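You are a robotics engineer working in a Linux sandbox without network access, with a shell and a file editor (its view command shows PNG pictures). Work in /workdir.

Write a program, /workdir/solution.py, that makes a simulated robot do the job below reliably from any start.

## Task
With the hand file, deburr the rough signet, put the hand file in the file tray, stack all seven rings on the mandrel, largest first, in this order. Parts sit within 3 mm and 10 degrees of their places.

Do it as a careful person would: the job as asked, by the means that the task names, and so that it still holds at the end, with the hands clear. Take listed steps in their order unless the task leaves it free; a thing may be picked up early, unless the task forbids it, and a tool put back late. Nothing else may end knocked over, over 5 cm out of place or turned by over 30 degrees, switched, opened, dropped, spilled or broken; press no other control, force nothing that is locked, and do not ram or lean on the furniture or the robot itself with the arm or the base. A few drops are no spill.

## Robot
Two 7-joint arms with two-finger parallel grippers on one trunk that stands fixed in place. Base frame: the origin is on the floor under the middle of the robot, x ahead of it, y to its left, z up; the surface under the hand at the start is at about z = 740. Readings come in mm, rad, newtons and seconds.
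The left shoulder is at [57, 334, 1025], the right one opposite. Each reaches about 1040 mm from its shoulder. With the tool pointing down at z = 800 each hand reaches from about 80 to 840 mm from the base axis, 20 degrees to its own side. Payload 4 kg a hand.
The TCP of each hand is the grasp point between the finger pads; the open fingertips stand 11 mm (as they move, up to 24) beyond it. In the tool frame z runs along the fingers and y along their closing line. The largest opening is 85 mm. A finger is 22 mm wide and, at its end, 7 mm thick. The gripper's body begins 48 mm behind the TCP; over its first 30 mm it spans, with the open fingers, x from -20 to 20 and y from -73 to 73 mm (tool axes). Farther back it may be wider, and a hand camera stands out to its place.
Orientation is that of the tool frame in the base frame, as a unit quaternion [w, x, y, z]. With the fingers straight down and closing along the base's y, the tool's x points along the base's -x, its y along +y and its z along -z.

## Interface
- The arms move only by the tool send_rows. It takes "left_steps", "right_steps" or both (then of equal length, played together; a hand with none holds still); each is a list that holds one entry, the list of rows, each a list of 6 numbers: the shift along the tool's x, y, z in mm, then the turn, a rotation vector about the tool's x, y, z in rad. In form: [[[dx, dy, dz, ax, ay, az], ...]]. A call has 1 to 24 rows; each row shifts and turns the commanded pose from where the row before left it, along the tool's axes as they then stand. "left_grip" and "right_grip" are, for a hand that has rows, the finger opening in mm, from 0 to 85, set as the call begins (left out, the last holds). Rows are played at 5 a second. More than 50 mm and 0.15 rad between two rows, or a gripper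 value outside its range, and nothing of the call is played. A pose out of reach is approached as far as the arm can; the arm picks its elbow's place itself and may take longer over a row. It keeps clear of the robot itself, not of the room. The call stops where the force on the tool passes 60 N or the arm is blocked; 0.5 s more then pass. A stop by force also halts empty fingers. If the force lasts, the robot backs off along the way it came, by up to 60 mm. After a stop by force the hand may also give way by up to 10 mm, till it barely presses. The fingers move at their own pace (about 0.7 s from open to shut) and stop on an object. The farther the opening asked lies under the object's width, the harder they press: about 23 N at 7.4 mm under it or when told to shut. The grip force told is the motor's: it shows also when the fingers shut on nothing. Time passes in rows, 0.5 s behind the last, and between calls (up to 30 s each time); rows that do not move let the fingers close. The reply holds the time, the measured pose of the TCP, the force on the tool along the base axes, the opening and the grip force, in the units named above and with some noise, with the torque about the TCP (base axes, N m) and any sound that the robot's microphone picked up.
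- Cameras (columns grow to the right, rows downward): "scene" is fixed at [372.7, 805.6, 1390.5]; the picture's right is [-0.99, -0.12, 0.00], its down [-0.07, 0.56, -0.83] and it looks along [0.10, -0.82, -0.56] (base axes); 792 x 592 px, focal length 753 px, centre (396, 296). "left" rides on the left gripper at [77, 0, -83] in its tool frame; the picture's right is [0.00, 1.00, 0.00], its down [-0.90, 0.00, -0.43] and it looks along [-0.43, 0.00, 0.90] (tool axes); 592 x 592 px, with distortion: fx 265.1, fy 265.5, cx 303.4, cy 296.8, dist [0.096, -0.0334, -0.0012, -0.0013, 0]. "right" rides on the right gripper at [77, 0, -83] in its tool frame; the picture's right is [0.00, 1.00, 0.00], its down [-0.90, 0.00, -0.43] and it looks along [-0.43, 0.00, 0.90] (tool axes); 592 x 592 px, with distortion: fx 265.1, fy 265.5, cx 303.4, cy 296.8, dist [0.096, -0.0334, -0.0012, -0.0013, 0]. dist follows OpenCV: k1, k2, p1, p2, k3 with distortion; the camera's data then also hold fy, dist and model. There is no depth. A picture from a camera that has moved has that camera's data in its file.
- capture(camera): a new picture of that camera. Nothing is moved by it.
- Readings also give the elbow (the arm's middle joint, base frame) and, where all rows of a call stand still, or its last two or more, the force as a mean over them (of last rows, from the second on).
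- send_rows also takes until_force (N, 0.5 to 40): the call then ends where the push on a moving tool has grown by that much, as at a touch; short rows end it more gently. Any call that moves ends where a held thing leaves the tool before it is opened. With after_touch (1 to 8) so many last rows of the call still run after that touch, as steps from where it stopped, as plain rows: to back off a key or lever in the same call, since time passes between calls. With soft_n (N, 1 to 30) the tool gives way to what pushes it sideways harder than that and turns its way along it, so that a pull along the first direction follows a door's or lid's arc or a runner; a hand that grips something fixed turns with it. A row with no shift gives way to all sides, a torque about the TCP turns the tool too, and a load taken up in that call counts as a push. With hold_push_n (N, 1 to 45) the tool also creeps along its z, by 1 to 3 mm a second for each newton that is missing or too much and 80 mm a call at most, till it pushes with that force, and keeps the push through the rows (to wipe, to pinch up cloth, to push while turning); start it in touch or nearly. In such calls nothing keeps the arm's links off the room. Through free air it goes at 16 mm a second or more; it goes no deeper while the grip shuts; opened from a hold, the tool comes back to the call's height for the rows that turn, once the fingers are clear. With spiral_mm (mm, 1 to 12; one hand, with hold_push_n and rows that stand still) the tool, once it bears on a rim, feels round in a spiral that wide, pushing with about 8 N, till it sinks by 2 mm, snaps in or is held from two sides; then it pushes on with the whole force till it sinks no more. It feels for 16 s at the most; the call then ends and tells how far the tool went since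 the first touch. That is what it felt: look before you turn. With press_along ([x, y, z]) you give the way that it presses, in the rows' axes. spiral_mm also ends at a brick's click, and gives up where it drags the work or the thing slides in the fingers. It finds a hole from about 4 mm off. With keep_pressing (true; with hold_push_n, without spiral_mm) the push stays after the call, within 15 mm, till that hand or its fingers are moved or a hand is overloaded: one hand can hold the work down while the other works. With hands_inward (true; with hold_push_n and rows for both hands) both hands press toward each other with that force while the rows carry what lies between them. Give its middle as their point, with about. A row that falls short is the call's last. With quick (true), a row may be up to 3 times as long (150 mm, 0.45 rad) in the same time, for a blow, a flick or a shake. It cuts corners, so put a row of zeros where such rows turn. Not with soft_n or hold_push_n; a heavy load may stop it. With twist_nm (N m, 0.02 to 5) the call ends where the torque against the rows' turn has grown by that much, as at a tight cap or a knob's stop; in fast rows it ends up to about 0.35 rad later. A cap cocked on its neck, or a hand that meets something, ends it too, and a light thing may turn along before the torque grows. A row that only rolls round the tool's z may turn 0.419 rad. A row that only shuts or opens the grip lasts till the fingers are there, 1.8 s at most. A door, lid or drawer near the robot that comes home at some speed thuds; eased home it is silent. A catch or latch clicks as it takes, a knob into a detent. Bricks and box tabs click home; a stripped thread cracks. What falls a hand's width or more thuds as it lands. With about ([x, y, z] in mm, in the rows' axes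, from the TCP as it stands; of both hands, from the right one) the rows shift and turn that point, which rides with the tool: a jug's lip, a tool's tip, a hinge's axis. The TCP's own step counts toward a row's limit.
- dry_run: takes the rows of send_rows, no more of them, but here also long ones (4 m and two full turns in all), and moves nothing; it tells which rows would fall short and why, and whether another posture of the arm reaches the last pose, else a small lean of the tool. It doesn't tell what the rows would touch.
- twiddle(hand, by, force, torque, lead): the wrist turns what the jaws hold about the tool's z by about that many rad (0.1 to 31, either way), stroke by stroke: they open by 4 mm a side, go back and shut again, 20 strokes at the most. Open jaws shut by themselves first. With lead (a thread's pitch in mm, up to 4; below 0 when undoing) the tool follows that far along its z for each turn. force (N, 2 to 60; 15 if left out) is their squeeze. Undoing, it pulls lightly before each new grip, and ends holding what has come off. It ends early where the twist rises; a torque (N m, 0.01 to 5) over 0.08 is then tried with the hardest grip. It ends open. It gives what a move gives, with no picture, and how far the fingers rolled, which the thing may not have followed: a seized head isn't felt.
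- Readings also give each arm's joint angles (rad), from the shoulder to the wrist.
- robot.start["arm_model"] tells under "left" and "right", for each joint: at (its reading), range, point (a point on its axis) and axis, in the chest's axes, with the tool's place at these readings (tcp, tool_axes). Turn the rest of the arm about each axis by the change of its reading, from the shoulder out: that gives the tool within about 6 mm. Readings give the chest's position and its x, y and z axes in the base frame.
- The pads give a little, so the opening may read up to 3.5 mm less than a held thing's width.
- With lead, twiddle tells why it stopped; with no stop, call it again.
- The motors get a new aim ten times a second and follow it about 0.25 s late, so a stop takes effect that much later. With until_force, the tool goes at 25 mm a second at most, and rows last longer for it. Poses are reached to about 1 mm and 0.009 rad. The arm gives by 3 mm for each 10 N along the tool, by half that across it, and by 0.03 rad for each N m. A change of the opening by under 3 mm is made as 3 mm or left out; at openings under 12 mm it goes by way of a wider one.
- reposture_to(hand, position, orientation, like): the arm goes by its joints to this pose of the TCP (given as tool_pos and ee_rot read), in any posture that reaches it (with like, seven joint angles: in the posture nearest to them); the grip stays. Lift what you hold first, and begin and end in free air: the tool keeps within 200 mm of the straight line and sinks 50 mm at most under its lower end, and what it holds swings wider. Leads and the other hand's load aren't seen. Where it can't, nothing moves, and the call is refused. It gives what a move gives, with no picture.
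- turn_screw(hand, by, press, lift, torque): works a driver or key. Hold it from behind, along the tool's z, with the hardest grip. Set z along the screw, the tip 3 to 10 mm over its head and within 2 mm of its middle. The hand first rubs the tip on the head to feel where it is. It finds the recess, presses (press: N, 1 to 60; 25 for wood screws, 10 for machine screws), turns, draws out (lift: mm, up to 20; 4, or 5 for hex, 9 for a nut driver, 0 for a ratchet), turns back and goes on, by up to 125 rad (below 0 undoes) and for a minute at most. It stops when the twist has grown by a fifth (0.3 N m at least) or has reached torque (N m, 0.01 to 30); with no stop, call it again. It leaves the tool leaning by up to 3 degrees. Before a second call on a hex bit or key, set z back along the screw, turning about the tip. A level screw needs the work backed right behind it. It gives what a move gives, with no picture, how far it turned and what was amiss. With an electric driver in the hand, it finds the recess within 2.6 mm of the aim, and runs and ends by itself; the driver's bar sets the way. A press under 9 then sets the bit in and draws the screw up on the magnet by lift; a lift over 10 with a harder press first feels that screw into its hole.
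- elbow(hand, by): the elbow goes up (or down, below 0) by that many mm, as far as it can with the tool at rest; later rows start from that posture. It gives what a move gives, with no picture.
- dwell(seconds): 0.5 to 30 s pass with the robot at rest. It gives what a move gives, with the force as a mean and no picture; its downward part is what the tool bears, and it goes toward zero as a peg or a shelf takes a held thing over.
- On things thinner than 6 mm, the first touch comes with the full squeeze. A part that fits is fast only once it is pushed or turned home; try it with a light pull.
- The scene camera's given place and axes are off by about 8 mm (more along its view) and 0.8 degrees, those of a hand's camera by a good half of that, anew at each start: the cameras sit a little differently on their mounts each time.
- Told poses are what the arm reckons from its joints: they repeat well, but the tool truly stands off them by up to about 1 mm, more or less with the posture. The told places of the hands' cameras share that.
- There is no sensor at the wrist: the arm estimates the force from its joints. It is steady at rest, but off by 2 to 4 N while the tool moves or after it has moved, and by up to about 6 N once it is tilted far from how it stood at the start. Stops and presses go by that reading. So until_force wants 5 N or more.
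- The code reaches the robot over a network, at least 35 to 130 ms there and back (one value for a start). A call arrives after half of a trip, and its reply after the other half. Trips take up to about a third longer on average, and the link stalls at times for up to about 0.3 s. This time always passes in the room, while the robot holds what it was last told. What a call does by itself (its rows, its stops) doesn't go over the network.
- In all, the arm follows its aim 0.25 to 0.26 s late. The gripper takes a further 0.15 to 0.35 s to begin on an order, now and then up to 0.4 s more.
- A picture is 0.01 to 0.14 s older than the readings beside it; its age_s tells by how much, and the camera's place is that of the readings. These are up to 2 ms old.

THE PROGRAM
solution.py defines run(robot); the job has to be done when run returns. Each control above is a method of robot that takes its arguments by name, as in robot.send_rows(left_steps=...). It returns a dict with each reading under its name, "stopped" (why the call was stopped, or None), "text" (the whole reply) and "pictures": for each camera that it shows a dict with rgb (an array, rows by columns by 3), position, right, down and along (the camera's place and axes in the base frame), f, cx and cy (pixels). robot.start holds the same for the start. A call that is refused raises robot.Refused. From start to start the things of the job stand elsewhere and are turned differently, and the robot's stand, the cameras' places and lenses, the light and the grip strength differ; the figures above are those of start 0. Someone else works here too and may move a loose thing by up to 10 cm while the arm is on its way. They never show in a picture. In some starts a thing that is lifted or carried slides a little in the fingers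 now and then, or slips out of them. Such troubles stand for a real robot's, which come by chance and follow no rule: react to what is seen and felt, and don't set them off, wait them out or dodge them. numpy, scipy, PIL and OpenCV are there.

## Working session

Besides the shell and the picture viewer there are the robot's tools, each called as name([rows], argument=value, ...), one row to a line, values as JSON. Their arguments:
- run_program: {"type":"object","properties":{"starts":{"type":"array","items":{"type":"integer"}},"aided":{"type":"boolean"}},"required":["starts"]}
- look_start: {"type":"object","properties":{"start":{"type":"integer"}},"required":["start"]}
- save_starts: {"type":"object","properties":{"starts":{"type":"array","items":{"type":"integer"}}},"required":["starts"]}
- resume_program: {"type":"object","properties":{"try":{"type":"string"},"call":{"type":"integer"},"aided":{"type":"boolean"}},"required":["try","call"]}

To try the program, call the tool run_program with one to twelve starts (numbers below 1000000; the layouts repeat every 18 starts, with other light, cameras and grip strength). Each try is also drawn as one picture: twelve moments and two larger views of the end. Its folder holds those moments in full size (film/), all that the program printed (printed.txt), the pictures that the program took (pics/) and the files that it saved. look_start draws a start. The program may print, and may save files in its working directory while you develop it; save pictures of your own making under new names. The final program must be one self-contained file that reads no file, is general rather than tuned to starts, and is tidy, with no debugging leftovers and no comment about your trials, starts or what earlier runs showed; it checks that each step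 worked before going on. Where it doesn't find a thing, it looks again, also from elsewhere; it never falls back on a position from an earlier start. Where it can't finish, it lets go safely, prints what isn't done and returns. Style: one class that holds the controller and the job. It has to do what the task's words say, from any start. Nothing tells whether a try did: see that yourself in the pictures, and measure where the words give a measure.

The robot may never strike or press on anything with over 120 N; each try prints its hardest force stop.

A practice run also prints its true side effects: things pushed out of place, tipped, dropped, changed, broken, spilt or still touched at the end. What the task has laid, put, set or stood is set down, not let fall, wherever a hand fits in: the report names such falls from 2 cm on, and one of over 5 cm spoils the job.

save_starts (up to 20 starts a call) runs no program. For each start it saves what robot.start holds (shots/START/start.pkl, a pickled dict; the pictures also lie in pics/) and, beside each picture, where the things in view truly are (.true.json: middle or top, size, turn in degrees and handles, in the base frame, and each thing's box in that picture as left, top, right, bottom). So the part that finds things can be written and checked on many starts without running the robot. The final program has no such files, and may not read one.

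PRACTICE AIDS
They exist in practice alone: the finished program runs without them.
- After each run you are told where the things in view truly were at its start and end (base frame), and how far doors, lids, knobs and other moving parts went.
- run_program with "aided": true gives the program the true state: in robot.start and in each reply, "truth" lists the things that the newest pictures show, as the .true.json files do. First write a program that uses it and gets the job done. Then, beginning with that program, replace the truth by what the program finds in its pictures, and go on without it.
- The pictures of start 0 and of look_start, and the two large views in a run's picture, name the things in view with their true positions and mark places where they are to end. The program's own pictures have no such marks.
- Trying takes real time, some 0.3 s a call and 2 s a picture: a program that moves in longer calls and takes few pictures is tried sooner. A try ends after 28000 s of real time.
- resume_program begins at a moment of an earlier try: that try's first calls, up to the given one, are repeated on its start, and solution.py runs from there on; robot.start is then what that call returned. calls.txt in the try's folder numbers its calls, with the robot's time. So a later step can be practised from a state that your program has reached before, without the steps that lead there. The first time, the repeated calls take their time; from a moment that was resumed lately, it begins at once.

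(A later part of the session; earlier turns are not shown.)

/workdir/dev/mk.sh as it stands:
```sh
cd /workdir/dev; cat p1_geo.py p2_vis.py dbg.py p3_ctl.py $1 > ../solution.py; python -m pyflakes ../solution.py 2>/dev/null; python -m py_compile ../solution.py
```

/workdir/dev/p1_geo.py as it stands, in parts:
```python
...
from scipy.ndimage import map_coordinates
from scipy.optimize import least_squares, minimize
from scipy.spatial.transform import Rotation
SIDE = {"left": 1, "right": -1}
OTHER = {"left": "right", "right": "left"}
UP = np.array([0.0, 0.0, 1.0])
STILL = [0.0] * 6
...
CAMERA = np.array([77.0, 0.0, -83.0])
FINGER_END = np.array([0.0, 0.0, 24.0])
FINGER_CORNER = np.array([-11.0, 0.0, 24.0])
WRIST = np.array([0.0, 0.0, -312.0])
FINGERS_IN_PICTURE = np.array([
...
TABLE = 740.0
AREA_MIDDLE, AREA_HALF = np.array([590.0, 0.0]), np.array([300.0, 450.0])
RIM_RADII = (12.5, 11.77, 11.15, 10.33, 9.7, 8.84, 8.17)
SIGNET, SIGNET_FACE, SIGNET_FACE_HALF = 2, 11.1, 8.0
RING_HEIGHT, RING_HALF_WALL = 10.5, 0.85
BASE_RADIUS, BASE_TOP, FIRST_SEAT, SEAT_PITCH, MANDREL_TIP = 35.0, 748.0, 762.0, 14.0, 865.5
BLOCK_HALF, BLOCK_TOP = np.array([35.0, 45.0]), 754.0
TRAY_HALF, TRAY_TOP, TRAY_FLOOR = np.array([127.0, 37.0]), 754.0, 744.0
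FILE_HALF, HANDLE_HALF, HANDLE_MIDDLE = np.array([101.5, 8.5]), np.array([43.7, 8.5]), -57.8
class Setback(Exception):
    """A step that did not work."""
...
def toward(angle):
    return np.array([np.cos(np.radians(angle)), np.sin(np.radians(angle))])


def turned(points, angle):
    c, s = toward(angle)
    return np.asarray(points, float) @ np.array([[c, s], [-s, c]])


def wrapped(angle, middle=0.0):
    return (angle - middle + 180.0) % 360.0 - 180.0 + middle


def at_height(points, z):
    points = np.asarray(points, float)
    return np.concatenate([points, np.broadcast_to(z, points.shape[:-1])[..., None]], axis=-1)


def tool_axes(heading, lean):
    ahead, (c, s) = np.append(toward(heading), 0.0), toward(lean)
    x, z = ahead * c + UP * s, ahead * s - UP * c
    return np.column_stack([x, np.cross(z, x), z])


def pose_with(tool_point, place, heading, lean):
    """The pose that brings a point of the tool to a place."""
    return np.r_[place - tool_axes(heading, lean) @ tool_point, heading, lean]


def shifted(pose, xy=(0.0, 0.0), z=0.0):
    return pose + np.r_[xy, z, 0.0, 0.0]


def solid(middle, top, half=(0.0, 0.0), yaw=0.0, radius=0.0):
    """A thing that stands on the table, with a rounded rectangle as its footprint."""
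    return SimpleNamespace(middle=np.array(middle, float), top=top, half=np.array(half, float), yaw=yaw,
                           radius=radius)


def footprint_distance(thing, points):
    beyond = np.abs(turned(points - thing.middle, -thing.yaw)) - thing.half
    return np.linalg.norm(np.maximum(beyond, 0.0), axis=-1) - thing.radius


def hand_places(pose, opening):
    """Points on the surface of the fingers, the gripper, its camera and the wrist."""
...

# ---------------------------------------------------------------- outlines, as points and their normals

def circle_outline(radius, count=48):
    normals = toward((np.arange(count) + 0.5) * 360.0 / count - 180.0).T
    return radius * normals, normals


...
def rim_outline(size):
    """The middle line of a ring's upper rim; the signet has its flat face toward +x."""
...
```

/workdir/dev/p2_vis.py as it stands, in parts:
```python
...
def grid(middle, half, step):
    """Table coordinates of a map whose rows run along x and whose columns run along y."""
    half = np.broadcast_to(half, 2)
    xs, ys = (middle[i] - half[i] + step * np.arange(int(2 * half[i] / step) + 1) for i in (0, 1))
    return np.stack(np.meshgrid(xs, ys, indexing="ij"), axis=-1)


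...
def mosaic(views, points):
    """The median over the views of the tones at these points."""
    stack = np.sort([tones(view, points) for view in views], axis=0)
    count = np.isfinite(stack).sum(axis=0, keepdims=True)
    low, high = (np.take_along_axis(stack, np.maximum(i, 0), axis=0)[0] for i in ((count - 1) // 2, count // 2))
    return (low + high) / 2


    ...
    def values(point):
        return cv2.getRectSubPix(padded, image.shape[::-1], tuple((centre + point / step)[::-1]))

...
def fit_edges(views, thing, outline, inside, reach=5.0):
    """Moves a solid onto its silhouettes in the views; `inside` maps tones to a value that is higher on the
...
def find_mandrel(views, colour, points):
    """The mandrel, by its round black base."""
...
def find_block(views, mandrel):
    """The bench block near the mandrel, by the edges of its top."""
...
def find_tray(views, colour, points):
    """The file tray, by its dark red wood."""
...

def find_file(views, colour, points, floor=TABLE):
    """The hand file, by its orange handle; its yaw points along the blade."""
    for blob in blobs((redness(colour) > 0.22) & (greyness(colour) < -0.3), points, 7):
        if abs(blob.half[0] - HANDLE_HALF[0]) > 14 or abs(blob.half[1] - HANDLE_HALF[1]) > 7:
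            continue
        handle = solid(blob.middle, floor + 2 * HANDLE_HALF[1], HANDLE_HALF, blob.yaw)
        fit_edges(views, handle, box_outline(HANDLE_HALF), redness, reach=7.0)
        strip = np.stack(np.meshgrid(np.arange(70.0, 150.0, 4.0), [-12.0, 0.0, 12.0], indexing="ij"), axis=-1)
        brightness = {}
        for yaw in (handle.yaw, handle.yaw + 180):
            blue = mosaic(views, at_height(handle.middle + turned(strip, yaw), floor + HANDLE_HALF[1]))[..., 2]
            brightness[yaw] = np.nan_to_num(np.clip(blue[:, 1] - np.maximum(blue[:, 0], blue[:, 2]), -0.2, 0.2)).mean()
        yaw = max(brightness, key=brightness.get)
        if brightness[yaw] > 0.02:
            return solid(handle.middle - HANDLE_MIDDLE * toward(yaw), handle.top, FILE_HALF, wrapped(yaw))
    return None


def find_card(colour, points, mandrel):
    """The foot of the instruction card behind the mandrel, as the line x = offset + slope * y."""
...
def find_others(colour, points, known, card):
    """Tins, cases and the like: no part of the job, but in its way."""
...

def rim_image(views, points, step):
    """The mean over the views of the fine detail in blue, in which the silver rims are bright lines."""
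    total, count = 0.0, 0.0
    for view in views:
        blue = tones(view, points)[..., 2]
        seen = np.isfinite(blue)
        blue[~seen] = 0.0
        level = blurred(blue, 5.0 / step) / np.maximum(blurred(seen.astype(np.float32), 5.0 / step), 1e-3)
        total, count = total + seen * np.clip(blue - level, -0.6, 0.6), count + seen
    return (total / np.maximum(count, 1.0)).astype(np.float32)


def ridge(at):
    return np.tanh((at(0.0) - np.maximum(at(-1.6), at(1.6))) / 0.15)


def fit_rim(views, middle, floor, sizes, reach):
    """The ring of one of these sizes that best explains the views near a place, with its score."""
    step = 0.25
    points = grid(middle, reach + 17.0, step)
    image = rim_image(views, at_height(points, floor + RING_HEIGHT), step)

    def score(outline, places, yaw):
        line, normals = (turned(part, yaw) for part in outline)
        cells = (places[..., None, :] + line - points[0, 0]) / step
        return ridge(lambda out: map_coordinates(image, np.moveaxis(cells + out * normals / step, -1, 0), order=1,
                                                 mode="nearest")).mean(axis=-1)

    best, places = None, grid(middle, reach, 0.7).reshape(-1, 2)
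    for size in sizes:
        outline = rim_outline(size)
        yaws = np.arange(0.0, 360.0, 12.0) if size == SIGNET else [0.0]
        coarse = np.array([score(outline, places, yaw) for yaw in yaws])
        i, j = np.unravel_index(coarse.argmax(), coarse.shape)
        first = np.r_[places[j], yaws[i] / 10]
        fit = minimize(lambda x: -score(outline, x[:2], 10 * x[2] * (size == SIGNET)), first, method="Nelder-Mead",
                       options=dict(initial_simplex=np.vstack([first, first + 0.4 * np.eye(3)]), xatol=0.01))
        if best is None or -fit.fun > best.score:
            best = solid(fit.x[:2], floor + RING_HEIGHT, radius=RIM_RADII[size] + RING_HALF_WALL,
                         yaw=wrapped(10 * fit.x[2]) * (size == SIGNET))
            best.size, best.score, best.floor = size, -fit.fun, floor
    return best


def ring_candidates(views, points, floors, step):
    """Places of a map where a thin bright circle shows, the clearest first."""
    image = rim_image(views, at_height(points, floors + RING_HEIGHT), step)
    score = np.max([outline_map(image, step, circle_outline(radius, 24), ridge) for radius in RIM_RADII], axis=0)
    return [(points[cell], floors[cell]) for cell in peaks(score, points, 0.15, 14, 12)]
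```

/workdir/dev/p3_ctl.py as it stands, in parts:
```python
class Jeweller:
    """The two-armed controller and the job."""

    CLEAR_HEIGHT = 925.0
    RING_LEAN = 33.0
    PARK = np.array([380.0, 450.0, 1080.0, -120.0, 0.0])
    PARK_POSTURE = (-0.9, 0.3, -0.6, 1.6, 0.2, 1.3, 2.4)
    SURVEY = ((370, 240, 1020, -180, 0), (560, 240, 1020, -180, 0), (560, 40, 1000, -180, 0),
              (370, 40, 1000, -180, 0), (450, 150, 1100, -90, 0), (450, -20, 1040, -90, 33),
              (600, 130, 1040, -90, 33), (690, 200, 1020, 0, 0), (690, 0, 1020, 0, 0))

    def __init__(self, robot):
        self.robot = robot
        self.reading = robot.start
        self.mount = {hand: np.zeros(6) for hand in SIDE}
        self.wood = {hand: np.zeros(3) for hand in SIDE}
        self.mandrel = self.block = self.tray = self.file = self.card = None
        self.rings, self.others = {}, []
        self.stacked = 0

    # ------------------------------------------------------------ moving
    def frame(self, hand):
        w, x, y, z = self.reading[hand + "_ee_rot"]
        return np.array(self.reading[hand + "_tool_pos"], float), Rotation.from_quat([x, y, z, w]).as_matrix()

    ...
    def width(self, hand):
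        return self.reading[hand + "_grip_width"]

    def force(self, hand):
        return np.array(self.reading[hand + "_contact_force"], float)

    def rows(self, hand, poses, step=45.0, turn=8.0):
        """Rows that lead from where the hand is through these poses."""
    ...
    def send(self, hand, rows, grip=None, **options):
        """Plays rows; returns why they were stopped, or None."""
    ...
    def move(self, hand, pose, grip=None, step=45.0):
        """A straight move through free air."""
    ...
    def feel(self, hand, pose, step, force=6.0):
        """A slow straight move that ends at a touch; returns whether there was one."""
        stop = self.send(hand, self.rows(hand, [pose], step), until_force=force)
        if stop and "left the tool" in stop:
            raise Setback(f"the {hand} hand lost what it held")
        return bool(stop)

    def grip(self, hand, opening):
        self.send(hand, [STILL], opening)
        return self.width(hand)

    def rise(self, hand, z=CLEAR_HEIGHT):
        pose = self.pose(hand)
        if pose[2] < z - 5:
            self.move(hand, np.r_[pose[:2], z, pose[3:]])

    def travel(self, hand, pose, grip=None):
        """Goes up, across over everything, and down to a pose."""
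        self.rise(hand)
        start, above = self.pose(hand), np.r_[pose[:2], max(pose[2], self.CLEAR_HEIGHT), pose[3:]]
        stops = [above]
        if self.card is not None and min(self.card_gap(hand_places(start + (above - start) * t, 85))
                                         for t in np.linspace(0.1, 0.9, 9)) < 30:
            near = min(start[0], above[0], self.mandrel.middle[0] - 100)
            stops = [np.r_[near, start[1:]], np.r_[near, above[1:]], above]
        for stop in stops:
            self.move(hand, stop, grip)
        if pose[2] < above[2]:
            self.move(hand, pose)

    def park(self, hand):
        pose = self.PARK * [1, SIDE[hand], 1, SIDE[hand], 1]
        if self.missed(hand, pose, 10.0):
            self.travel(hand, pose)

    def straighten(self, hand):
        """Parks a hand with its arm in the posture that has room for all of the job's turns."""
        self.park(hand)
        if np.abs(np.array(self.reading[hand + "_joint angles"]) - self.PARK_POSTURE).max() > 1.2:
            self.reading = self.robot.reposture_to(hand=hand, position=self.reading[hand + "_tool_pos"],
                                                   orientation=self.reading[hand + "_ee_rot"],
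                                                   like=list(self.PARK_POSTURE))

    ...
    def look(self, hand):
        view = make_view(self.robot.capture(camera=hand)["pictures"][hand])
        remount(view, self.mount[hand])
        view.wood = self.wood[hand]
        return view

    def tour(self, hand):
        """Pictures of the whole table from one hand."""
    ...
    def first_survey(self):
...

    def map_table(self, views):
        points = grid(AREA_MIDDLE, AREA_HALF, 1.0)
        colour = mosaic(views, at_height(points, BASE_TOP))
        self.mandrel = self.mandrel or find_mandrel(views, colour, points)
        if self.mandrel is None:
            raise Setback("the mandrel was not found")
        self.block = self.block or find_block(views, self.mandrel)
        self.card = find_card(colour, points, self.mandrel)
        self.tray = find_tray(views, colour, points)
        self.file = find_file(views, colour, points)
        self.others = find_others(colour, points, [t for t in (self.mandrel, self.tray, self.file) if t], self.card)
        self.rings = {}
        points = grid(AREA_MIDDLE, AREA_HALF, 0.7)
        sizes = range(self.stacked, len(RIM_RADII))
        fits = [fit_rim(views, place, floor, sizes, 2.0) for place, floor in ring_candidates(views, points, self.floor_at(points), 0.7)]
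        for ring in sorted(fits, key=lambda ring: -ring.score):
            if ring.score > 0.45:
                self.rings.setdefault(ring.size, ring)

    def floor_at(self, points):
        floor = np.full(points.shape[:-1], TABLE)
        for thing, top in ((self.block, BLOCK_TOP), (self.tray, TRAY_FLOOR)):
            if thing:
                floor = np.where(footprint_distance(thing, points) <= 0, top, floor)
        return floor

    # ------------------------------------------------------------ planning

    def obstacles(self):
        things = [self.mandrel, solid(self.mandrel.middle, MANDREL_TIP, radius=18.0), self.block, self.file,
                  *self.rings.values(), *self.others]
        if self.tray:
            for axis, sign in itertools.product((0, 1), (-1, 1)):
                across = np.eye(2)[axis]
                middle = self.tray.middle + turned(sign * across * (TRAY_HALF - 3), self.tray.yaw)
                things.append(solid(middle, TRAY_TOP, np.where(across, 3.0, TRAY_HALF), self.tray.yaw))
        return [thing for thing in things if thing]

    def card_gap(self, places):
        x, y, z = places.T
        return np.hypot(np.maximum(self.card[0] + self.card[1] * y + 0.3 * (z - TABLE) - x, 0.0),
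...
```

View /tmp/a.png

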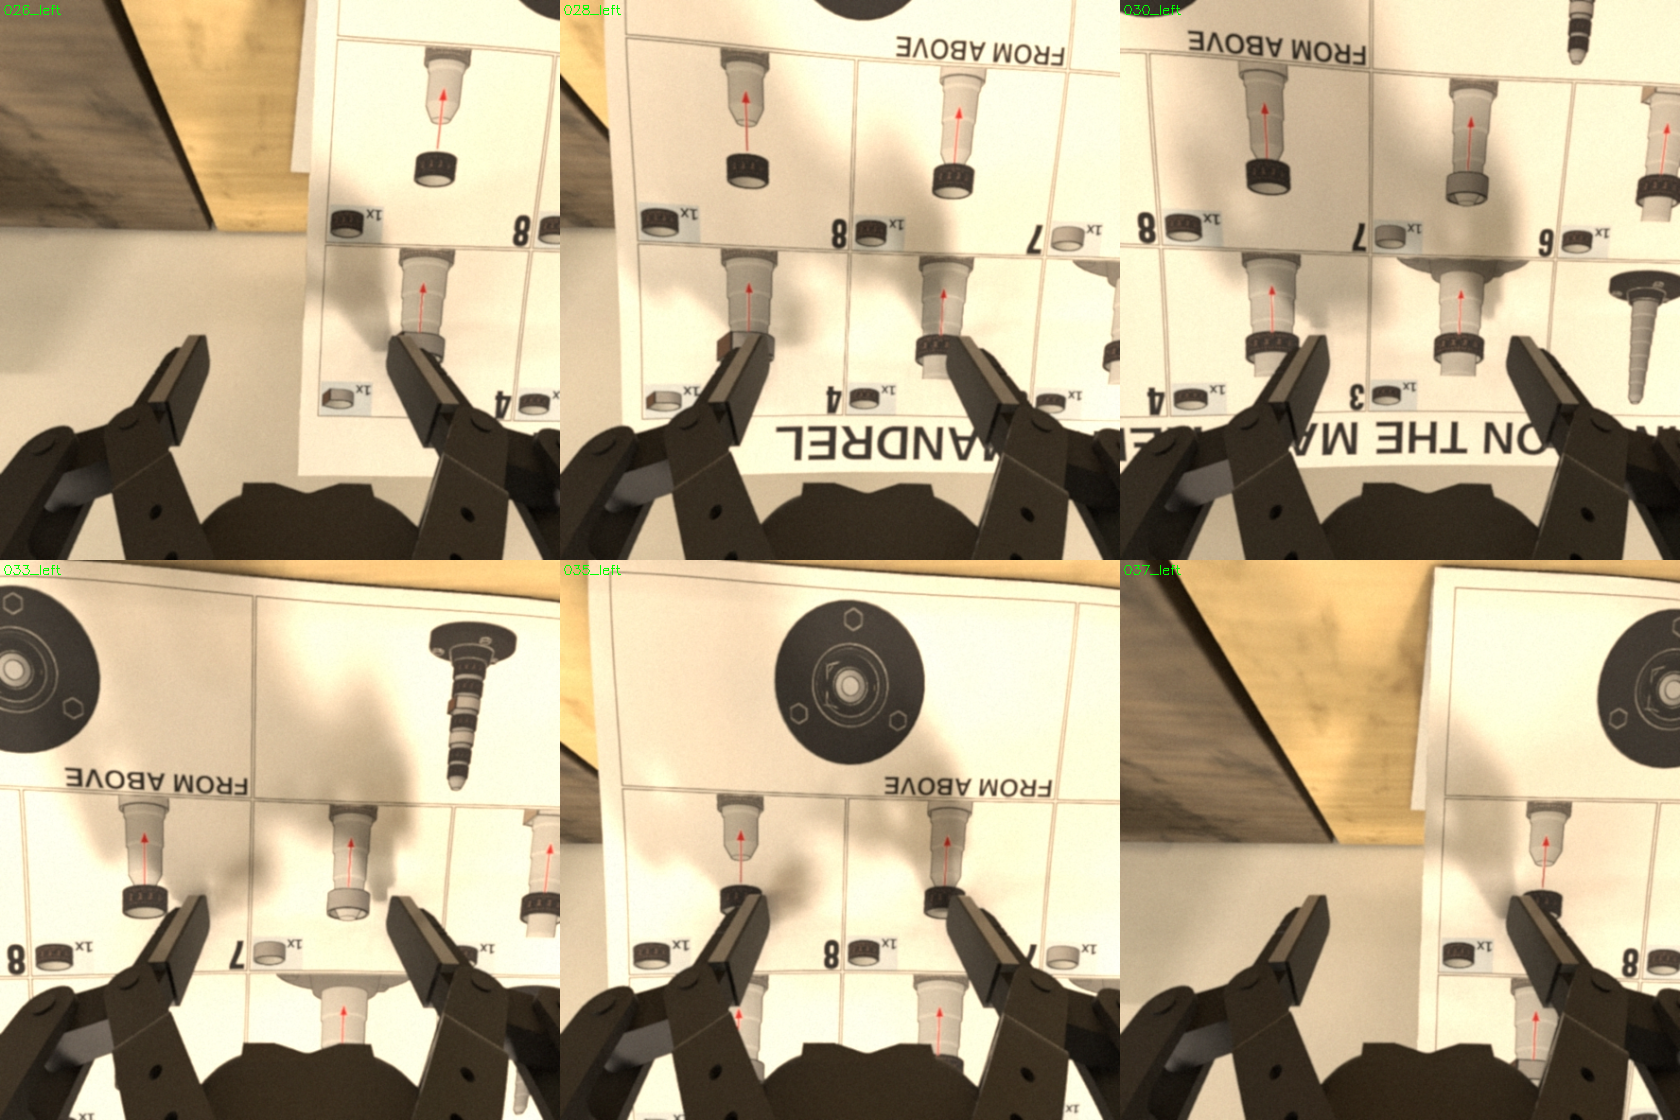

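```bash
cd /workdir; python - <<'E'
s=open('dev/p1_geo.py').read()
s=s.replace("from scipy.optimize import least_squares, minimize","from scipy.optimize import least_squares, linear_sum_assignment, minimize")
s=s.replace('''def shifted(pose''','''def grasp_pose(middle, floor, heading, lean):
    """The pose that has a low thing on this floor between the lowest parts of the finger pads."""
    behind = 3.5 if lean > 10 else 11.0
    return pose_with(FINGER_CORNER, np.append(middle - behind * toward(heading), floor + 1.8), heading, lean)


def in_tool(pose, place):
    return (place - pose[:3]) @ tool_axes(*pose[3:])


def shifted(pose''')
s=s.replace("FINGER_END = np.array([0.0, 0.0, 24.0])\n","")
s=s.replace('''# ---------------------------------------------------------------- outlines''','''def file_places(middle, yaw, pitch=0.0):
    """Points on the underside of the hand file."""
    axes, points = tool_axes(yaw, pitch), []
    for first, last, half_width, depth in ((-101.5, -14, 8.5, 8.5), (-14, -3, 6, 6), (-3, 101.5, 6, 1)):
        points += [(x, y, depth) for x in np.linspace(first, last, 12) for y in (-half_width, half_width)]
    return middle + np.array(points) @ axes.T


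# ---------------------------------------------------------------- outlines''')
open('dev/p1_geo.py','w').write(s)

s=open('dev/p2_vis.py').read()
a=s.index('def fit_rim'); b=s.index('def ring_candidates')
s=s[:a]+'''def fit_rims(views, middle, floor, sizes, reach):
    """For each of these sizes, the ring that best explains the views near a place, with its score."""
    step = 0.25
    points = grid(middle, reach + 17.0, step)
    image = rim_image(views, at_height(points, floor + RING_HEIGHT), step)

    def score(outline, places, yaw):
        line, normals = (turned(part, yaw) for part in outline)
        cells = (places[..., None, :] + line - points[0, 0]) / step
        return ridge(lambda out: map_coordinates(image, np.moveaxis(cells + out * normals / step, -1, 0), order=1,
                                                 mode="nearest")).mean(axis=-1)

    rings, places = [], grid(middle, reach, 0.7).reshape(-1, 2)
    for size in sizes:
        outline, turns = rim_outline(size), size == SIGNET
        yaws = np.arange(0.0, 360.0, 12.0) if turns else [0.0]
        coarse = np.array([score(outline, places, yaw) for yaw in yaws])
        i, j = np.unravel_index(coarse.argmax(), coarse.shape)
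        first = np.r_[places[j], yaws[i] / 10]
        fit = minimize(lambda x: -score(outline, x[:2], 10 * x[2] * turns), first, method="Nelder-Mead",
                       options=dict(initial_simplex=np.vstack([first, first + 0.4 * np.eye(3)]), xatol=0.01))
        rings.append(ring_at(size, fit.x[:2], floor, wrapped(10 * fit.x[2]) * turns, -fit.fun))
    return rings


'''+s[b:]
s=s.replace('''def rim_image(''','''def ring_at(size, middle, floor, yaw=0.0, score=1.0):
    ring = solid(middle, floor + RING_HEIGHT, yaw=yaw, radius=RIM_RADII[size] + RING_HALF_WALL)
    ring.size, ring.floor, ring.score = size, float(floor), score
    return ring


def rim_image(''')
s=s.replace('''            return solid(handle.middle - HANDLE_MIDDLE * toward(yaw), handle.top, FILE_HALF, wrapped(yaw))''','''            file = solid(handle.middle - HANDLE_MIDDLE * toward(yaw), handle.top, FILE_HALF, wrapped(yaw))
            file.floor = floor
            return file''')
s=s.replace("def find_file(views, colour, points, floor=TABLE):","def find_file(views, colour, points, floor_at):")
s=s.replace("        handle = solid(blob.middle, floor + 2","        floor = float(floor_at(blob.middle))\n        handle = solid(blob.middle, floor + 2")
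open('dev/p2_vis.py','w').write(s)

s=open('dev/p3_ctl.py').read()
a=s.index('    def map_table'); 
s=s[:a]
s=s.replace('''        self.stacked = 0
''','''        self.load = {hand: None for hand in SIDE}
        self.stacked = 0
        self.deburred = self.file_stowed = False
''')
s=s.replace('''min(self.card_gap(hand_places(start + (above - start) * t, 85))
                                         for t in np.linspace(0.1, 0.9, 9)) < 30:''','''min(self.card_gap(self.places(hand, start + (above - start) * t))
                                         for t in np.linspace(0.1, 0.9, 9)) < 30:''')
s=s.replace("PARK_POSTURE = (-0.9, 0.3, -0.6, 1.6, 0.2, 1.3, 2.4)","PARK_POSTURE = (-0.8, 0.2, -0.6, 1.65, 0.1, 1.4, 2.3)")
s+='''    def map_table(self, views):
        points = grid(AREA_MIDDLE, AREA_HALF, 1.0)
        colour = mosaic(views, at_height(points, BASE_TOP))
        self.mandrel = self.mandrel or find_mandrel(views, colour, points)
        if self.mandrel is None:
            raise Setback("the mandrel was not found")
        self.block = self.block or find_block(views, self.mandrel)
        if self.block is None:
            raise Setback("the bench block was not found")
        self.card = find_card(colour, points, self.mandrel)
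        self.tray = find_tray(views, colour, points)
        self.file = find_file(views, colour, points, self.floor_at)
        self.others = find_others(colour, points, [t for t in (self.mandrel, self.tray, self.file) if t], self.card)
        self.map_rings(views)

    def map_rings(self, views):
        """Finds the rings that are not yet stacked, one of each size."""
        points, sizes = grid(AREA_MIDDLE, AREA_HALF, 0.7), range(self.stacked, len(RIM_RADII))
        fits = [fit_rims(views, place, floor, sizes, 2.0)
                for place, floor in ring_candidates(views, points, self.floor_at(points), 0.7)
                if footprint_distance(self.mandrel, place) > -15]
        scores = np.array([[ring.score for ring in row] for row in fits]).reshape(len(fits), len(sizes))
        chosen = [fits[i][j] for i, j in zip(*linear_sum_assignment(np.maximum(scores, 0.0) ** 2, maximize=True))]
        self.rings = {ring.size: ring for ring in chosen if ring.score > 0.45}
        dbg('rings', *[f'{k}:{r.score:.2f}@{r.middle[0]:.0f},{r.middle[1]:.0f}' for k, r in sorted(self.rings.items())])

    def floor_at(self, points):
        floor = np.full(points.shape[:-1], TABLE)
        for thing, top in ((self.block, BLOCK_TOP), (self.tray, TRAY_FLOOR)):
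            if thing:
                floor = np.where(footprint_distance(thing, points) <= 0, top, floor)
        return floor

    # ------------------------------------------------------------ planning

    def obstacles(self):
        shaft = [solid(self.mandrel.middle, top, radius=radius)
                 for top, radius in ((FIRST_SEAT, 17.0), (FIRST_SEAT + 45, 14.0), (MANDREL_TIP, 11.5))]
        things = [self.mandrel, *shaft, self.block, self.file, *self.rings.values(), *self.others]
        if self.tray:
            for across, sign in itertools.product(np.eye(2), (-1, 1)):
                middle = self.tray.middle + turned(sign * across * (TRAY_HALF - 3), self.tray.yaw)
                things.append(solid(middle, TRAY_TOP, np.where(across, 3.0, TRAY_HALF), self.tray.yaw))
        return [thing for thing in things if thing]

    def places(self, hand, pose):
        """Points of a hand and of what it holds, were it at this pose."""
        places = hand_places(pose, self.width(hand))
        if self.load[hand] is not None:
            places = np.vstack([places, pose[:3] + self.load[hand].outline @ tool_axes(*pose[3:]).T])
        return places

    def card_gap(self, places):
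        x, y, z = places.T
        return np.hypot(np.maximum(self.card[0] + self.card[1] * y + 0.3 * (z - TABLE) - x, 0.0),
                        np.maximum(z - TABLE - 280, 0.0)).min()

    def clearance(self, places, ignore=()):
        """The least distance from these points to anything on the table."""
        gaps = [np.hypot(np.maximum(footprint_distance(thing, places[:, :2]), 0.0),
                         np.maximum(places[:, 2] - thing.top, 0.0)).min()
                for thing in self.obstacles() if not any(thing is other for other in ignore)]
        return min(gaps + [max(self.card_gap(places) - 8.0, 0.0)])

    def crowding(self, places, thing, floor=TABLE):
        """How badly these points are hemmed in by all but this thing and its floor; infinite where they touch."""
        gap = self.clearance(places, [thing, self.block] if floor == BLOCK_TOP else [thing])
        return (4.0 / gap) ** 2 if gap > 1.5 else np.inf

    @staticmethod
    def strain(hand, *poses):
        """How awkward the worst of these poses is for an arm; infinite where one is out of reach."""
        worst = 0.0
        for pose in poses:
            wrist = pose[:3] + tool_axes(*pose[3:]) @ WRIST - SHOULDER * [1, SIDE[hand], 1]
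            distance = np.linalg.norm(wrist)
            roll = SIDE[hand] * (pose[3] - np.degrees(np.arctan2(wrist[1], wrist[0])))
            if not 290 < distance < 705 or abs(roll) > 155 or wrist[0] < 170:
                return np.inf
            worst = max(worst, ((distance - 500) / 190) ** 4 + ((roll + 60) / 100) ** 2)
        return worst

    def effort(self, hand, pose):
        """The strain of coming down to a pose from the height at which the hands travel."""
        return self.strain(hand, pose, np.r_[pose[:2], self.CLEAR_HEIGHT, pose[3:]])

    @staticmethod
    def own_heading(hand, heading):
        return wrapped(heading, -40.0 * SIDE[hand])

    @staticmethod
    def cheapest(plans):
        plan = min(plans, key=lambda plan: plan[0], default=None)
        return plan[1:] if plan and np.isfinite(plan[0]) else None

    def ring_grasps(self, ring, leans):
        """Ways to take a ring, as (cost, hand, pose)."""
        headings = ring.yaw + np.arange(0.0, 360.0, 90.0 if ring.size == SIGNET else 10.0)
        for heading, lean in itertools.product(headings, leans):
            places = hand_places(grasp_pose(ring.middle, ring.floor, heading, lean), ring_opening(ring))
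            crowding = self.crowding(places, ring, ring.floor)
            for hand in SIDE:
                pose = grasp_pose(ring.middle, ring.floor, self.own_heading(hand, heading), lean)
                cost = crowding + self.effort(hand, pose)
                if np.isfinite(cost):
                    yield cost, hand, pose

    def free_spots(self, lane=None):
        """Places on the table or the block with room for a ring, the roomiest first."""
        spots = [self.block.middle, *grid(self.block.middle + [20, 150], [40, 60], 20.0).reshape(-1, 2)]
        rooms = []
        for spot in spots:
            floor = float(self.floor_at(spot))
            room = self.clearance(np.append(spot, floor)[None], [self.block] if floor == BLOCK_TOP else [])
            if room > 32 and floor != TRAY_FLOOR:
                rooms.append((min(room, 60.0), spot, floor))
        return [(spot, floor) for _, spot, floor in sorted(rooms, key=lambda entry: -entry[0])]

    # ------------------------------------------------------------ taking and setting down

    def close_on(self, hand, pose, width):
        """Goes down the last bit to a grasp, shuts the fingers and checks what they hold by its width."""
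        self.move(hand, shifted(pose, z=18.0))
        if self.feel(hand, pose, 3.0):
            raise Setback("the fingers met something on their way down")
        got = self.grip(hand, 0)
        dbg(' grip', got, got - width, self.reading[hand + '_grip_force'], self.pose(hand) - pose)
        if not -2.5 < got - width < 1.5:
            raise Setback(f"the fingers shut at {got:.1f} mm instead of {width:.1f} mm")

    def set_down(self, hand, pose, opening):
        """Lowers the load until it rests, lets go and lifts the hand clear."""
        self.move(hand, shifted(pose, z=16.0))
        touch = self.feel(hand, shifted(pose, z=5.0), 3.0) or self.feel(hand, shifted(pose, z=-9.0), 1.2)
        dbg(' set', touch, self.pose(hand) - pose, self.force(hand))
        self.grip(hand, opening)
        self.load[hand] = None
        self.move(hand, shifted(self.pose(hand), z=40.0))

    # ------------------------------------------------------------ rings

    def pick_ring(self, ring, hand, pose):
        """Looks at a ring from close by and takes it; returns it as seen there."""
        self.travel(hand, shifted(pose, z=40.0), grip=ring_opening(ring))
        view = self.look(hand)
        fits = fit_rims([view], ring.middle, ring.floor, range(self.stacked, len(RIM_RADII)), 5.0)
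        seen = fits[ring.size - self.stacked]
        dbg(' seen', np.array([f.score for f in fits]), seen.middle - ring.middle, seen.yaw - ring.yaw, self.reading[hand + '_joint angles'])
        keep('pick', view=view, ring=ring, seen=seen, pose=self.pose(hand))
        turn = wrapped(seen.yaw - ring.yaw)
        if seen.score < max(0.35, max(fit.score for fit in fits) - 0.1) or abs(turn) > 15:
            raise Setback("a ring is no longer as it was seen")
        pose = grasp_pose(seen.middle, ring.floor, pose[3] + turn, pose[4])
        self.close_on(hand, pose, 2 * ring.radius - 0.5 * (ring.size == SIGNET))
        point = in_tool(self.pose(hand), np.append(seen.middle, ring.floor)) * [1, 0, 1]
        self.load[hand] = SimpleNamespace(thing=seen, point=point, outline=point[None], turn=seen.yaw - pose[3],
                                          lean=pose[4])
        del self.rings[ring.size]
        return seen

    def put_ring(self, hand, middle, floor, heading):
        load = self.load[hand]
        pose = pose_with(load.point, np.append(middle, floor), heading, load.lean)
        if np.linalg.norm(middle - load.thing.middle) < 45 and floor == load.thing.floor == BLOCK_TOP:
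            self.move(hand, shifted(self.pose(hand), z=16.0))
        else:
            self.travel(hand, shifted(pose, z=16.0))
        self.set_down(hand, pose, ring_opening(load.thing))
        yaw = wrapped(heading + load.turn) * (load.thing.size == SIGNET)
        self.rings[load.thing.size] = ring_at(load.thing.size, middle, floor, yaw)

    def move_ring(self, ring, spots, yaw=None):
        """Moves a ring to the first of these spots that can be done, if possible turning it to a yaw."""
        grasps = list(self.ring_grasps(ring, (0.0, self.RING_LEAN)))
        for middle, floor in spots:
            plans = []
            for (cost, hand, pose), turn in itertools.product(grasps, (0, -60, 60, -120, 120)):
                heading = self.own_heading(hand, pose[3] + turn + (0.0 if yaw is None else yaw - ring.yaw))
                there = grasp_pose(middle, floor, heading, pose[4])
                cost += self.effort(hand, there) + (100.0 if turn and yaw is not None else 0.0)
                if np.isfinite(cost):
                    cost += self.crowding(hand_places(there, ring_opening(ring)), ring, floor)
                plans.append((cost, hand, pose, heading))
            plan = self.cheapest(plans)
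            if plan:
                hand, pose, heading = plan
                dbg('move', ring.size, hand, pose, 'to', middle, heading)
                self.park(OTHER[hand])
                self.pick_ring(ring, hand, pose)
                return self.put_ring(hand, middle, floor, heading)
        raise Setback("there is no way to move a ring")

    def seat_pose(self, size, heading):
        return grasp_pose(self.mandrel.middle, seat_height(size), heading, self.RING_LEAN)

    def stacking_plan(self, ring):
        plans = []
        for cost, hand, pose in self.ring_grasps(ring, [self.RING_LEAN]):
            if ring.size == SIGNET:
                headings = [self.own_heading(hand, pose[3] + SIGNET_SEAT_YAW - ring.yaw)]
            else:
                headings = SIDE[hand] * np.arange(-120.0, 1.0, 15.0)
            for heading in headings:
                seat = self.seat_pose(ring.size, heading)
                if self.card_gap(hand_places(seat, 40.0)) > 15:
                    plans.append((cost + self.effort(hand, seat), hand, pose, heading))
        return self.cheapest(plans)

    def stack_ring(self):
        """Puts the next ring on its seat, first moving it to where it can be taken for that."""
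        size = self.stacked
        if size not in self.rings:
            raise Setback(f"ring {size + 1} was not found")
        ring = self.rings[size]
        plan = self.stacking_plan(ring)
        if plan is None:
            spots = [(ring.middle, ring.floor)] * (ring.floor == BLOCK_TOP) + self.free_spots()
            return self.move_ring(ring, spots, SIGNET_SEAT_YAW if size == SIGNET else None)
        hand, pose, heading = plan
        dbg('stack', size, hand, pose, heading)
        self.park(OTHER[hand])
        self.pick_ring(ring, hand, pose)
        self.thread(hand, size, heading)
        self.stacked += 1

    def thread(self, hand, size, heading):
        """Lowers the held ring over the mandrel onto its seat and lets go."""
        load = self.load[hand]
        hover = pose_with(load.point, np.append(self.mandrel.middle, MANDREL_TIP + 10), heading, load.lean)
        self.travel(hand, hover)
        view = self.look(hand)
        place, axes = self.frame(hand)
        centre = place + axes @ load.point
        seen, = fit_rims([view], centre[:2], centre[2], [size], 4.0)
        base = solid(self.mandrel.middle, BASE_TOP)
        share = fit_edges([view], base, circle_outline(BASE_RADIUS), darkness)
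        keep('hand', view=view, centre=centre, size=size, heading=heading, mandrel=self.mandrel, pose=self.pose(hand))
        dbg(' inhand', self.width(hand), seen.score, turned(seen.middle - centre[:2], -heading), seen.yaw, 'base', share, base.middle - self.mandrel.middle, self.reading[hand + '_joint angles'])
        aim = pose_with(load.point, np.append(self.mandrel.middle, seat_height(size)), heading, load.lean)
        touch = self.feel(hand, shifted(aim, z=5), 4.0, 8.0)
        dbg(' above', touch, self.pose(hand) - aim, self.force(hand))
        touch = self.feel(hand, shifted(aim, z=-6), 1.2, 6.0)
        dbg(' seat', touch, self.pose(hand) - aim, self.force(hand))
        self.grip(hand, ring_opening(load.thing))
        self.load[hand] = None
        self.move(hand, shifted(hover, z=20.0))
        self.move(hand, shifted(hover, -120 * toward(heading), 20.0), grip=85)
        keep('after', view=self.look(hand), size=size, heading=heading, mandrel=self.mandrel)

    # ------------------------------------------------------------ the file

    def file_grasps(self, file, hands):
        """Ways to take the file by its handle, as (cost, hand, pose, hold)."""
        for along, (back, lean) in itertools.product((-24.0, -34.0, -46.0, -60.0, -75.0),
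                                                     ((0, 25.0), (0, 12.0), (0, 0.0), (180, 0.0), (180, 20.0))):
            middle = file.middle + along * toward(file.yaw)
            places = hand_places(grasp_pose(middle, file.floor, file.yaw + back, lean), self.FILE_OPENING)
            crowding = self.crowding(places, file, file.floor)
            for hand in hands:
                pose = grasp_pose(middle, file.floor, self.own_heading(hand, file.yaw + back), lean)
                cost = crowding + self.effort(hand, pose) + ((along + 24) / 25) ** 2
                outline = in_tool(pose, file_places(np.append(file.middle, file.floor + FILE_HALF[1]), file.yaw))
                hold = SimpleNamespace(thing=file, along=along, back=back, lean=lean, outline=outline,
                                       point=in_tool(pose, np.append(file.middle, file.floor + FILE_HALF[1])))
                if np.isfinite(cost):
                    yield cost, hand, pose, hold

    def file_pose(self, hand, hold, middle, yaw, pitch=0.0):
        """The pose that has the held file's middle at a place."""
        lean = hold.lean + (-pitch if hold.back else pitch)
        return pose_with(hold.point, middle, self.own_heading(hand, yaw + hold.back), lean)

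    def see_file(self, views, near):
        points = grid(near, 130.0, 1.0)
        return find_file(views, mosaic(views, at_height(points, BASE_TOP)), points, self.floor_at)

    def pick_file(self, hand, pose, hold):
        file = self.file
        self.park(OTHER[hand])
        self.travel(hand, shifted(pose, z=70.0), grip=85)
        view = self.look(hand)
        seen = self.see_file([view], file.middle)
        keep('file', view=view, file=file, seen=seen)
        dbg(' file', seen and (turned(seen.middle - file.middle, -file.yaw), seen.yaw - file.yaw), self.reading[hand + '_joint angles'])
        if seen is not None and (np.linalg.norm(seen.middle - file.middle) > 7 or abs(wrapped(seen.yaw - file.yaw)) > 6):
            raise Setback("the file is no longer as it was seen")
        self.move(hand, shifted(pose, z=40.0), grip=self.FILE_OPENING)
        self.close_on(hand, pose, 2 * FILE_HALF[1])
        self.load[hand], self.file = hold, None

    def tray_poses(self, hand, hold):
        for yaw in (self.tray.yaw, self.tray.yaw + 180):
            pose = self.file_pose(hand, hold, np.append(self.tray.middle, TRAY_FLOOR + FILE_HALF[1]), yaw)
            yield self.effort(hand, pose) + self.crowding(hand_places(pose, self.FILE_OPENING), self.file), pose, yaw

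    def stow_file(self):
        """Lays the file in the middle of its tray and checks that it is there."""
        if self.tray is None:
            raise Setback("the tray was not found")
        hand = next((hand for hand in SIDE if self.load[hand] is not None), None)
        if hand is None:
            if self.file is None:
                raise Setback("the file was not found")
            plan = self.cheapest([(cost + min(entry[0] for entry in self.tray_poses(hand, hold)), hand, pose, hold)
                                  for cost, hand, pose, hold in self.file_grasps(self.file, SIDE)])
            if plan is None:
                raise Setback("there is no way to take the file")
            hand = plan[0]
            self.pick_file(*plan)
        plan = self.cheapest(list(self.tray_poses(hand, self.load[hand])))
        if plan is None:
            raise Setback("there is no way to lay the file in its tray")
        pose, yaw = plan
        dbg('stow', hand, pose)
        self.travel(hand, shifted(pose, z=16.0))
        self.set_down(hand, pose, self.FILE_OPENING)
        self.file = None
        views = []
        for back in (0.0, 60.0):
            camera = np.append(self.tray.middle + (HANDLE_MIDDLE / 2 - back) * toward(yaw), 1040.0)
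            self.travel(hand, pose_with(CAMERA, camera, pose[3], 10.0), grip=85)
            views.append(self.look(hand))
        self.file = self.see_file(views, self.tray.middle)
        keep('stow', views=views, tray=self.tray)
        dbg(' stowed', self.file and (turned(self.file.middle - self.tray.middle, -yaw), wrapped(self.file.yaw - yaw)))
        self.file_stowed = True

    # ------------------------------------------------------------ deburring

    @staticmethod
    def lying_file(signet, contact):
        """Middle, yaw and pitch of the file with its butt on the table and this point of its blade on the burr."""
        burr = np.append(signet.middle - RIM_RADII[SIGNET] * toward(signet.yaw), signet.top + 1.0)
        pitch = np.degrees(np.arcsin((burr[2] - TABLE - FILE_HALF[1]) / (FILE_HALF[0] + contact)))
        return burr - contact * tool_axes(signet.yaw, pitch)[:, 0], signet.yaw, pitch

    def holding_pose(self, signet):
        return grasp_pose(signet.middle, signet.floor, self.own_heading("left", signet.yaw + 180), self.HOLD_LEAN)

    def filing_pose(self, hold, signet, contact):
        return self.file_pose("right", hold, *self.lying_file(signet, contact))

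    def filing_cost(self, signet, ignore):
        """How well the signet can be filed where it stands: room for both hands, and a free lane for the file."""
        holder = self.holding_pose(signet)
        lane = np.vstack([file_places(*self.lying_file(signet, contact)) for contact in self.STROKE])
        if signet.floor != BLOCK_TOP or footprint_distance(solid(self.block.middle, 0, BLOCK_HALF - 13), signet.middle) > 0:
            return np.inf
        if self.clearance(lane, [*ignore, self.file]) < 1.5 or abs(wrapped(signet.yaw - 90)) > 45:
            return np.inf
        sides = np.vstack([lane + np.append(aside * toward(signet.yaw + 90), 0.0) for aside in (-9, 0, 9)])
        gaps = [self.clearance(places, [*ignore, self.file, self.block])
                for places in (sides, hand_places(holder, ring_opening(signet)))]
        if min(gaps) < 4:
            return np.inf
        return (12 / min(gaps)) ** 2 + self.effort("left", holder) + (wrapped(signet.yaw - 90) / 30) ** 2

    def filing_spot(self, ignore):
        spots = [ring_at(SIGNET, self.block.middle + [x, 22 - BLOCK_HALF[1]], BLOCK_TOP, yaw)
                 for x in (-18, -9, 0, 9, 18) for yaw in range(54, 127, 9)]
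        return self.cheapest([(self.filing_cost(spot, ignore) + ((spot.middle[0] - self.block.middle[0]) / 30) ** 2, spot)
                              for spot in spots])

    def prepare_signet(self):
        """One move toward having the signet on the block with a free lane for the file."""
        signet = self.rings[SIGNET]
        plan = self.filing_spot([signet])
        if plan:
            return self.move_ring(signet, [(plan[0].middle, BLOCK_TOP)], plan[0].yaw)
        plan = self.filing_spot(list(self.rings.values()))
        if plan is None:
            raise Setback("there is no room for filing")
        lane = solid(plan[0].middle - 60 * toward(plan[0].yaw), TABLE, (100, 0), plan[0].yaw)
        ring = min((ring for ring in self.rings.values() if ring is not signet),
                   key=lambda ring: footprint_distance(lane, ring.middle))
        self.move_ring(ring, [spot for spot in self.free_spots() if spot[1] == TABLE])

    def filing_plan(self, signet):
        holder, plans = hand_places(self.holding_pose(signet), ring_opening(signet)), []
        for cost, hand, pose, hold in self.file_grasps(self.file, ["right"]):
            poses = [self.filing_pose(hold, signet, contact) for contact in self.STROKE]
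            places = np.vstack([hand_places(pose, self.FILE_OPENING) for pose in poses])
            if hold.along > -50 and np.linalg.norm(places[:, None] - holder, axis=-1).min() > 20:
                cost += self.crowding(places, self.file) + max(self.effort(hand, pose) for pose in poses)
                plans.append((cost, hand, pose, hold))
        return self.cheapest(plans)

    def deburr(self):
        if SIGNET not in self.rings or self.file is None:
            raise Setback("the signet or the file was not found")
        signet = self.rings[SIGNET]
        if not np.isfinite(self.filing_cost(signet, [signet])):
            return self.prepare_signet()
        plan = self.filing_plan(signet)
        if plan is None:
            self.stow_file()
            self.file_stowed = False
            return
        hold = plan[2]
        dbg('filing', plan[1], hold.along, hold.back, hold.lean)
        self.pick_file(*plan)
        self.travel("right", shifted(self.filing_pose(hold, signet, 125.0), z=30.0))
        signet = self.pick_ring(signet, "left", self.holding_pose(signet))
        signet.middle = (self.frame("left")[0] + self.frame("left")[1] @ self.load["left"].point)[:2]
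        keep('burr', view=self.look('left'), signet=signet, bout=0)
        for bout in range(4):
            self.file_bout(hold, signet)
            keep('burr', view=self.look('left'), signet=signet, bout=bout + 1)
        self.deburred = True
        self.grip("left", ring_opening(signet))
        self.load["left"], self.rings[SIGNET] = None, signet
        self.park("left")

    def file_bout(self, hold, signet):
        """Lays the file on the burr, presses and strokes, and takes the file off again."""
        near, far = self.STROKE
        lying = {contact: self.filing_pose(hold, signet, contact) for contact in (near, (near + far) / 2, far, 110.0)}
        self.move("right", shifted(lying[110.0], z=20.0))
        self.move("right", shifted(lying[far], z=20.0))
        self.move("right", shifted(lying[far], z=5.0))
        share = (FILE_HALF[0] + hold.along) / (FILE_HALF[0] + (near + far) / 2)
        push = float(np.clip(self.force("right")[2] + self.FILE_PRESSURE / share, 1.0, 20.0))
        press = dict(hold_push_n=push, press_along=(self.frame("right")[1].T @ -UP).tolist())
        dbg(' bout', push, self.force('right'))
        self.send("right", [STILL] * 5, **press)
        dbg('  pressed', self.pose('right') - lying[far], self.force('right'))
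        for _ in range(1):
            sink = self.pose("right")[2] - lying[far][2]
            stroke = [shifted(lying[contact], z=sink) for contact in ((near + far) / 2, near, (near + far) / 2, far)]
            stop = self.send("right", self.rows("right", stroke * 6), **press)
            dbg('  stroked', stop, self.pose('right') - lying[far], self.force('right'), self.width('right'), self.width('left'))
        self.move("right", shifted(self.pose("right"), z=0.5))
        dbg('  eased', self.pose('right') - lying[far], self.force('right'))
        self.grip("right", self.FILE_OPENING)
        self.move("right", lying[far])
        dbg('  regrip', self.grip("right", 0), self.force('right'))
        self.move("right", shifted(lying[far], z=20.0))
        self.move("right", shifted(lying[110.0], z=20.0))

    # ------------------------------------------------------------ the job

    def recover(self):
        for hand in SIDE:
            self.grip(hand, min(85, self.width(hand) + 12) if self.width(hand) > 5 else 35)
            self.load[hand] = None
            self.rise(hand)
        for hand in SIDE:
            self.straighten(hand)
        self.map_table(self.tour("left") + self.tour("right"))

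    def run(self):
        for hand in SIDE:
            self.straighten(hand)
        self.first_survey()
        setbacks = 0
        for _ in range(30):
            try:
                if not self.deburred:
                    self.deburr()
                elif not self.file_stowed:
                    self.stow_file()
                elif self.stacked < 7:
                    self.stack_ring()
                else:
                    break
            except Setback as setback:
                dbg('SETBACK', self.reading['t'], setback)
                setbacks += 1
                if setbacks > 3:
                    break
                self.recover()
        for hand in SIDE:
            self.park(hand)

'''
s=s.replace("    RING_LEAN = 33.0\n","    RING_LEAN, HOLD_LEAN = 33.0, 55.0\n    FILE_OPENING, FILE_PRESSURE, STROKE = 26.0, 5.0, (15.0, 45.0)\n")
open('dev/p3_ctl.py','w').write(s)
s=open('dev/p1_geo.py').read()
s=s.replace("WRIST = np.array","SHOULDER = np.array([57.0, 334.0, 1025.0])\nWRIST = np.array")
s=s.replace("RING_HEIGHT, RING_HALF_WALL","SIGNET_SEAT_YAW = -90.0\nRING_HEIGHT, RING_HALF_WALL")
s=s.replace('''def file_places(''','''def seat_height(size):
    return FIRST_SEAT + SEAT_PITCH * size


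def ring_opening(ring):
    return 2 * ring.radius + 9.0


def file_places(''')
open('dev/p1_geo.py','w').write(s)
E
cat > dev/dbg.py <<'E'

import pickle, copy
np.set_printoptions(precision=1, suppress=True, linewidth=200)
KEPT = []
def dbg(*a):
    print(*[round(float(x), 2) if isinstance(x, (float, np.floating)) else np.array(x) if isinstance(x, list) else x for x in a])
def keep(tag, **k):
    KEPT.append(SimpleNamespace(tag=tag, **copy.deepcopy(k)))

E
cat > dev/x2.py <<'E'
def run(robot):
    try:
        Jeweller(robot).run()
    finally:
        pickle.dump(KEPT, open('kept.pkl', 'wb'))
        print('.' * 2500)
E
sh dev/mk.sh x2.py
```

```text
(no output)
```

run_program(starts=[0], aided=true)

```text
start 0: the program ran to its end; ended at 272 s after 193 calls; force stops 0; side effects: none; picture: runs/025_start0/film.png
truly, at the start (base frame, mm): hand file middle [629.0, -117.0, 748.0], turned -138.0 degrees; rough signet middle [664.0, 37.0, 745.0], turned 29.0 degrees; file tray top [380.0, 40.0, 744.0], turned -90.0 degrees; filigree ring middle [596.0, 136.0, 745.0], turned 130.0 degrees; filigree ring middle [534.0, 32.0, 745.0], turned -98.0 degrees; filigree ring middle [555.0, 230.0, 745.0], turned 15.0 degrees; plain band middle [557.0, 279.0, 745.0], turned -51.0 degrees; filigree ring middle [601.0, 311.0, 745.0], turned -15.0 degrees; filigree ring middle [608.0, 185.0, 745.0], turned -68.0 degrees; brooch case middle [470.0, 365.0, 754.0], turned -84.0 degrees; file tray middle [380.0, 40.0, 747.0], turned -90.0 degrees; casket lid middle [525.0, -325.0, 756.0], turned -2.0 degrees; tin middle [570.0, 365.0, 752.0], turned -90.0 degrees; teal box lid flap middle [510.0, 439.0, 741.0], turned to 0.0 degrees (shut 90.0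, open 0.0)
truly, at the end (base frame, mm): hand file middle [629.0, -117.0, 748.0], turned -138.0 degrees; rough signet middle [664.0, 37.0, 745.0], turned 29.0 degrees; file tray top [380.0, 40.0, 744.0], turned -90.0 degrees; filigree ring middle [596.0, 136.0, 745.0], turned 130.0 degrees; filigree ring middle [534.0, 32.0, 745.0], turned -98.0 degrees; filigree ring middle [555.0, 230.0, 745.0], turned 15.0 degrees; plain band middle [557.0, 279.0, 745.0], turned -51.0 degrees; filigree ring middle [601.0, 311.0, 745.0], turned -15.0 degrees; filigree ring middle [608.0, 185.0, 745.0], turned -68.0 degrees; brooch case middle [470.0, 365.0, 754.0], turned -84.0 degrees; velvet liner middle [520.0, -438.0, 754.0], turned 1.0 degrees; silver casket middle [513.0, -590.0, 772.0], turned -90.0 degrees; casket lid middle [525.0, -325.0, 756.0], turned -2.0 degrees; tin middle [570.0, 365.0, 752.0], turned -90.0 degrees
truly, parts that move: teal box lid flap turns from 90 (shut) to 0 (open) degrees: 0 at the start, 0 to 0 on the way, 0 at the end; teal box right lid wing turns from 90 (shut) to 0 (open) degrees: 0 at the start, 0 to 0 on the way, 0 at the end; teal box lid turns from 90 (shut) to 0 (open) degrees: 0 at the start, 0 to 0 on the way, 0 at the end; teal box right back ear turns from 90 (shut) to 0 (open) degrees: 0 at the start, 0 to 0 on the way, 0 at the end; teal box left lid wing turns from 90 (shut) to 0 (open) degrees: 0 at the start, 0 to 0 on the way, 0 at the end
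................................................................................................................................................................................................................................................................................................................................................................................................................................................................................................................................................................................................................................................................................................................................................................................................................................................................................................................................................................................................................................................................................................................................................................................................................................................................................................................................................................................................................................................................................................................................................................................................................................................................................................................................................................................................................................................................................................................................................................................................................................................................................................................................................................................................................................................................................................................................................................................................................................................................................................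...................................................................................................
```

```bash
cd /workdir; grep -v '^\.\.\.' runs/025_start0/printed.txt
```

```text
rings 0:0.97@596,136 1:0.98@534,32 2:0.97@664,37 3:0.94@555,230 4:0.91@557,279 5:0.91@601,311 6:0.94@607,185
SETBACK 64.2 there is no way to move a ring
rings 0:0.98@596,136 1:0.98@535,32 2:0.96@664,37 3:0.94@555,230 4:0.92@557,279 5:0.91@601,311 6:0.95@607,185
SETBACK 134.7 there is no way to move a ring
rings 0:0.97@596,136 1:0.98@535,32 2:0.96@664,37 3:0.94@555,231 4:0.90@557,279 5:0.90@601,311 6:0.94@607,185
SETBACK 198.9 there is no way to move a ring
rings 0:0.98@596,136 1:0.98@534,32 2:0.97@664,37 3:0.94@555,230 4:0.91@556,279 5:0.92@601,311 6:0.95@607,185
SETBACK 263.8 there is no way to move a ring
```

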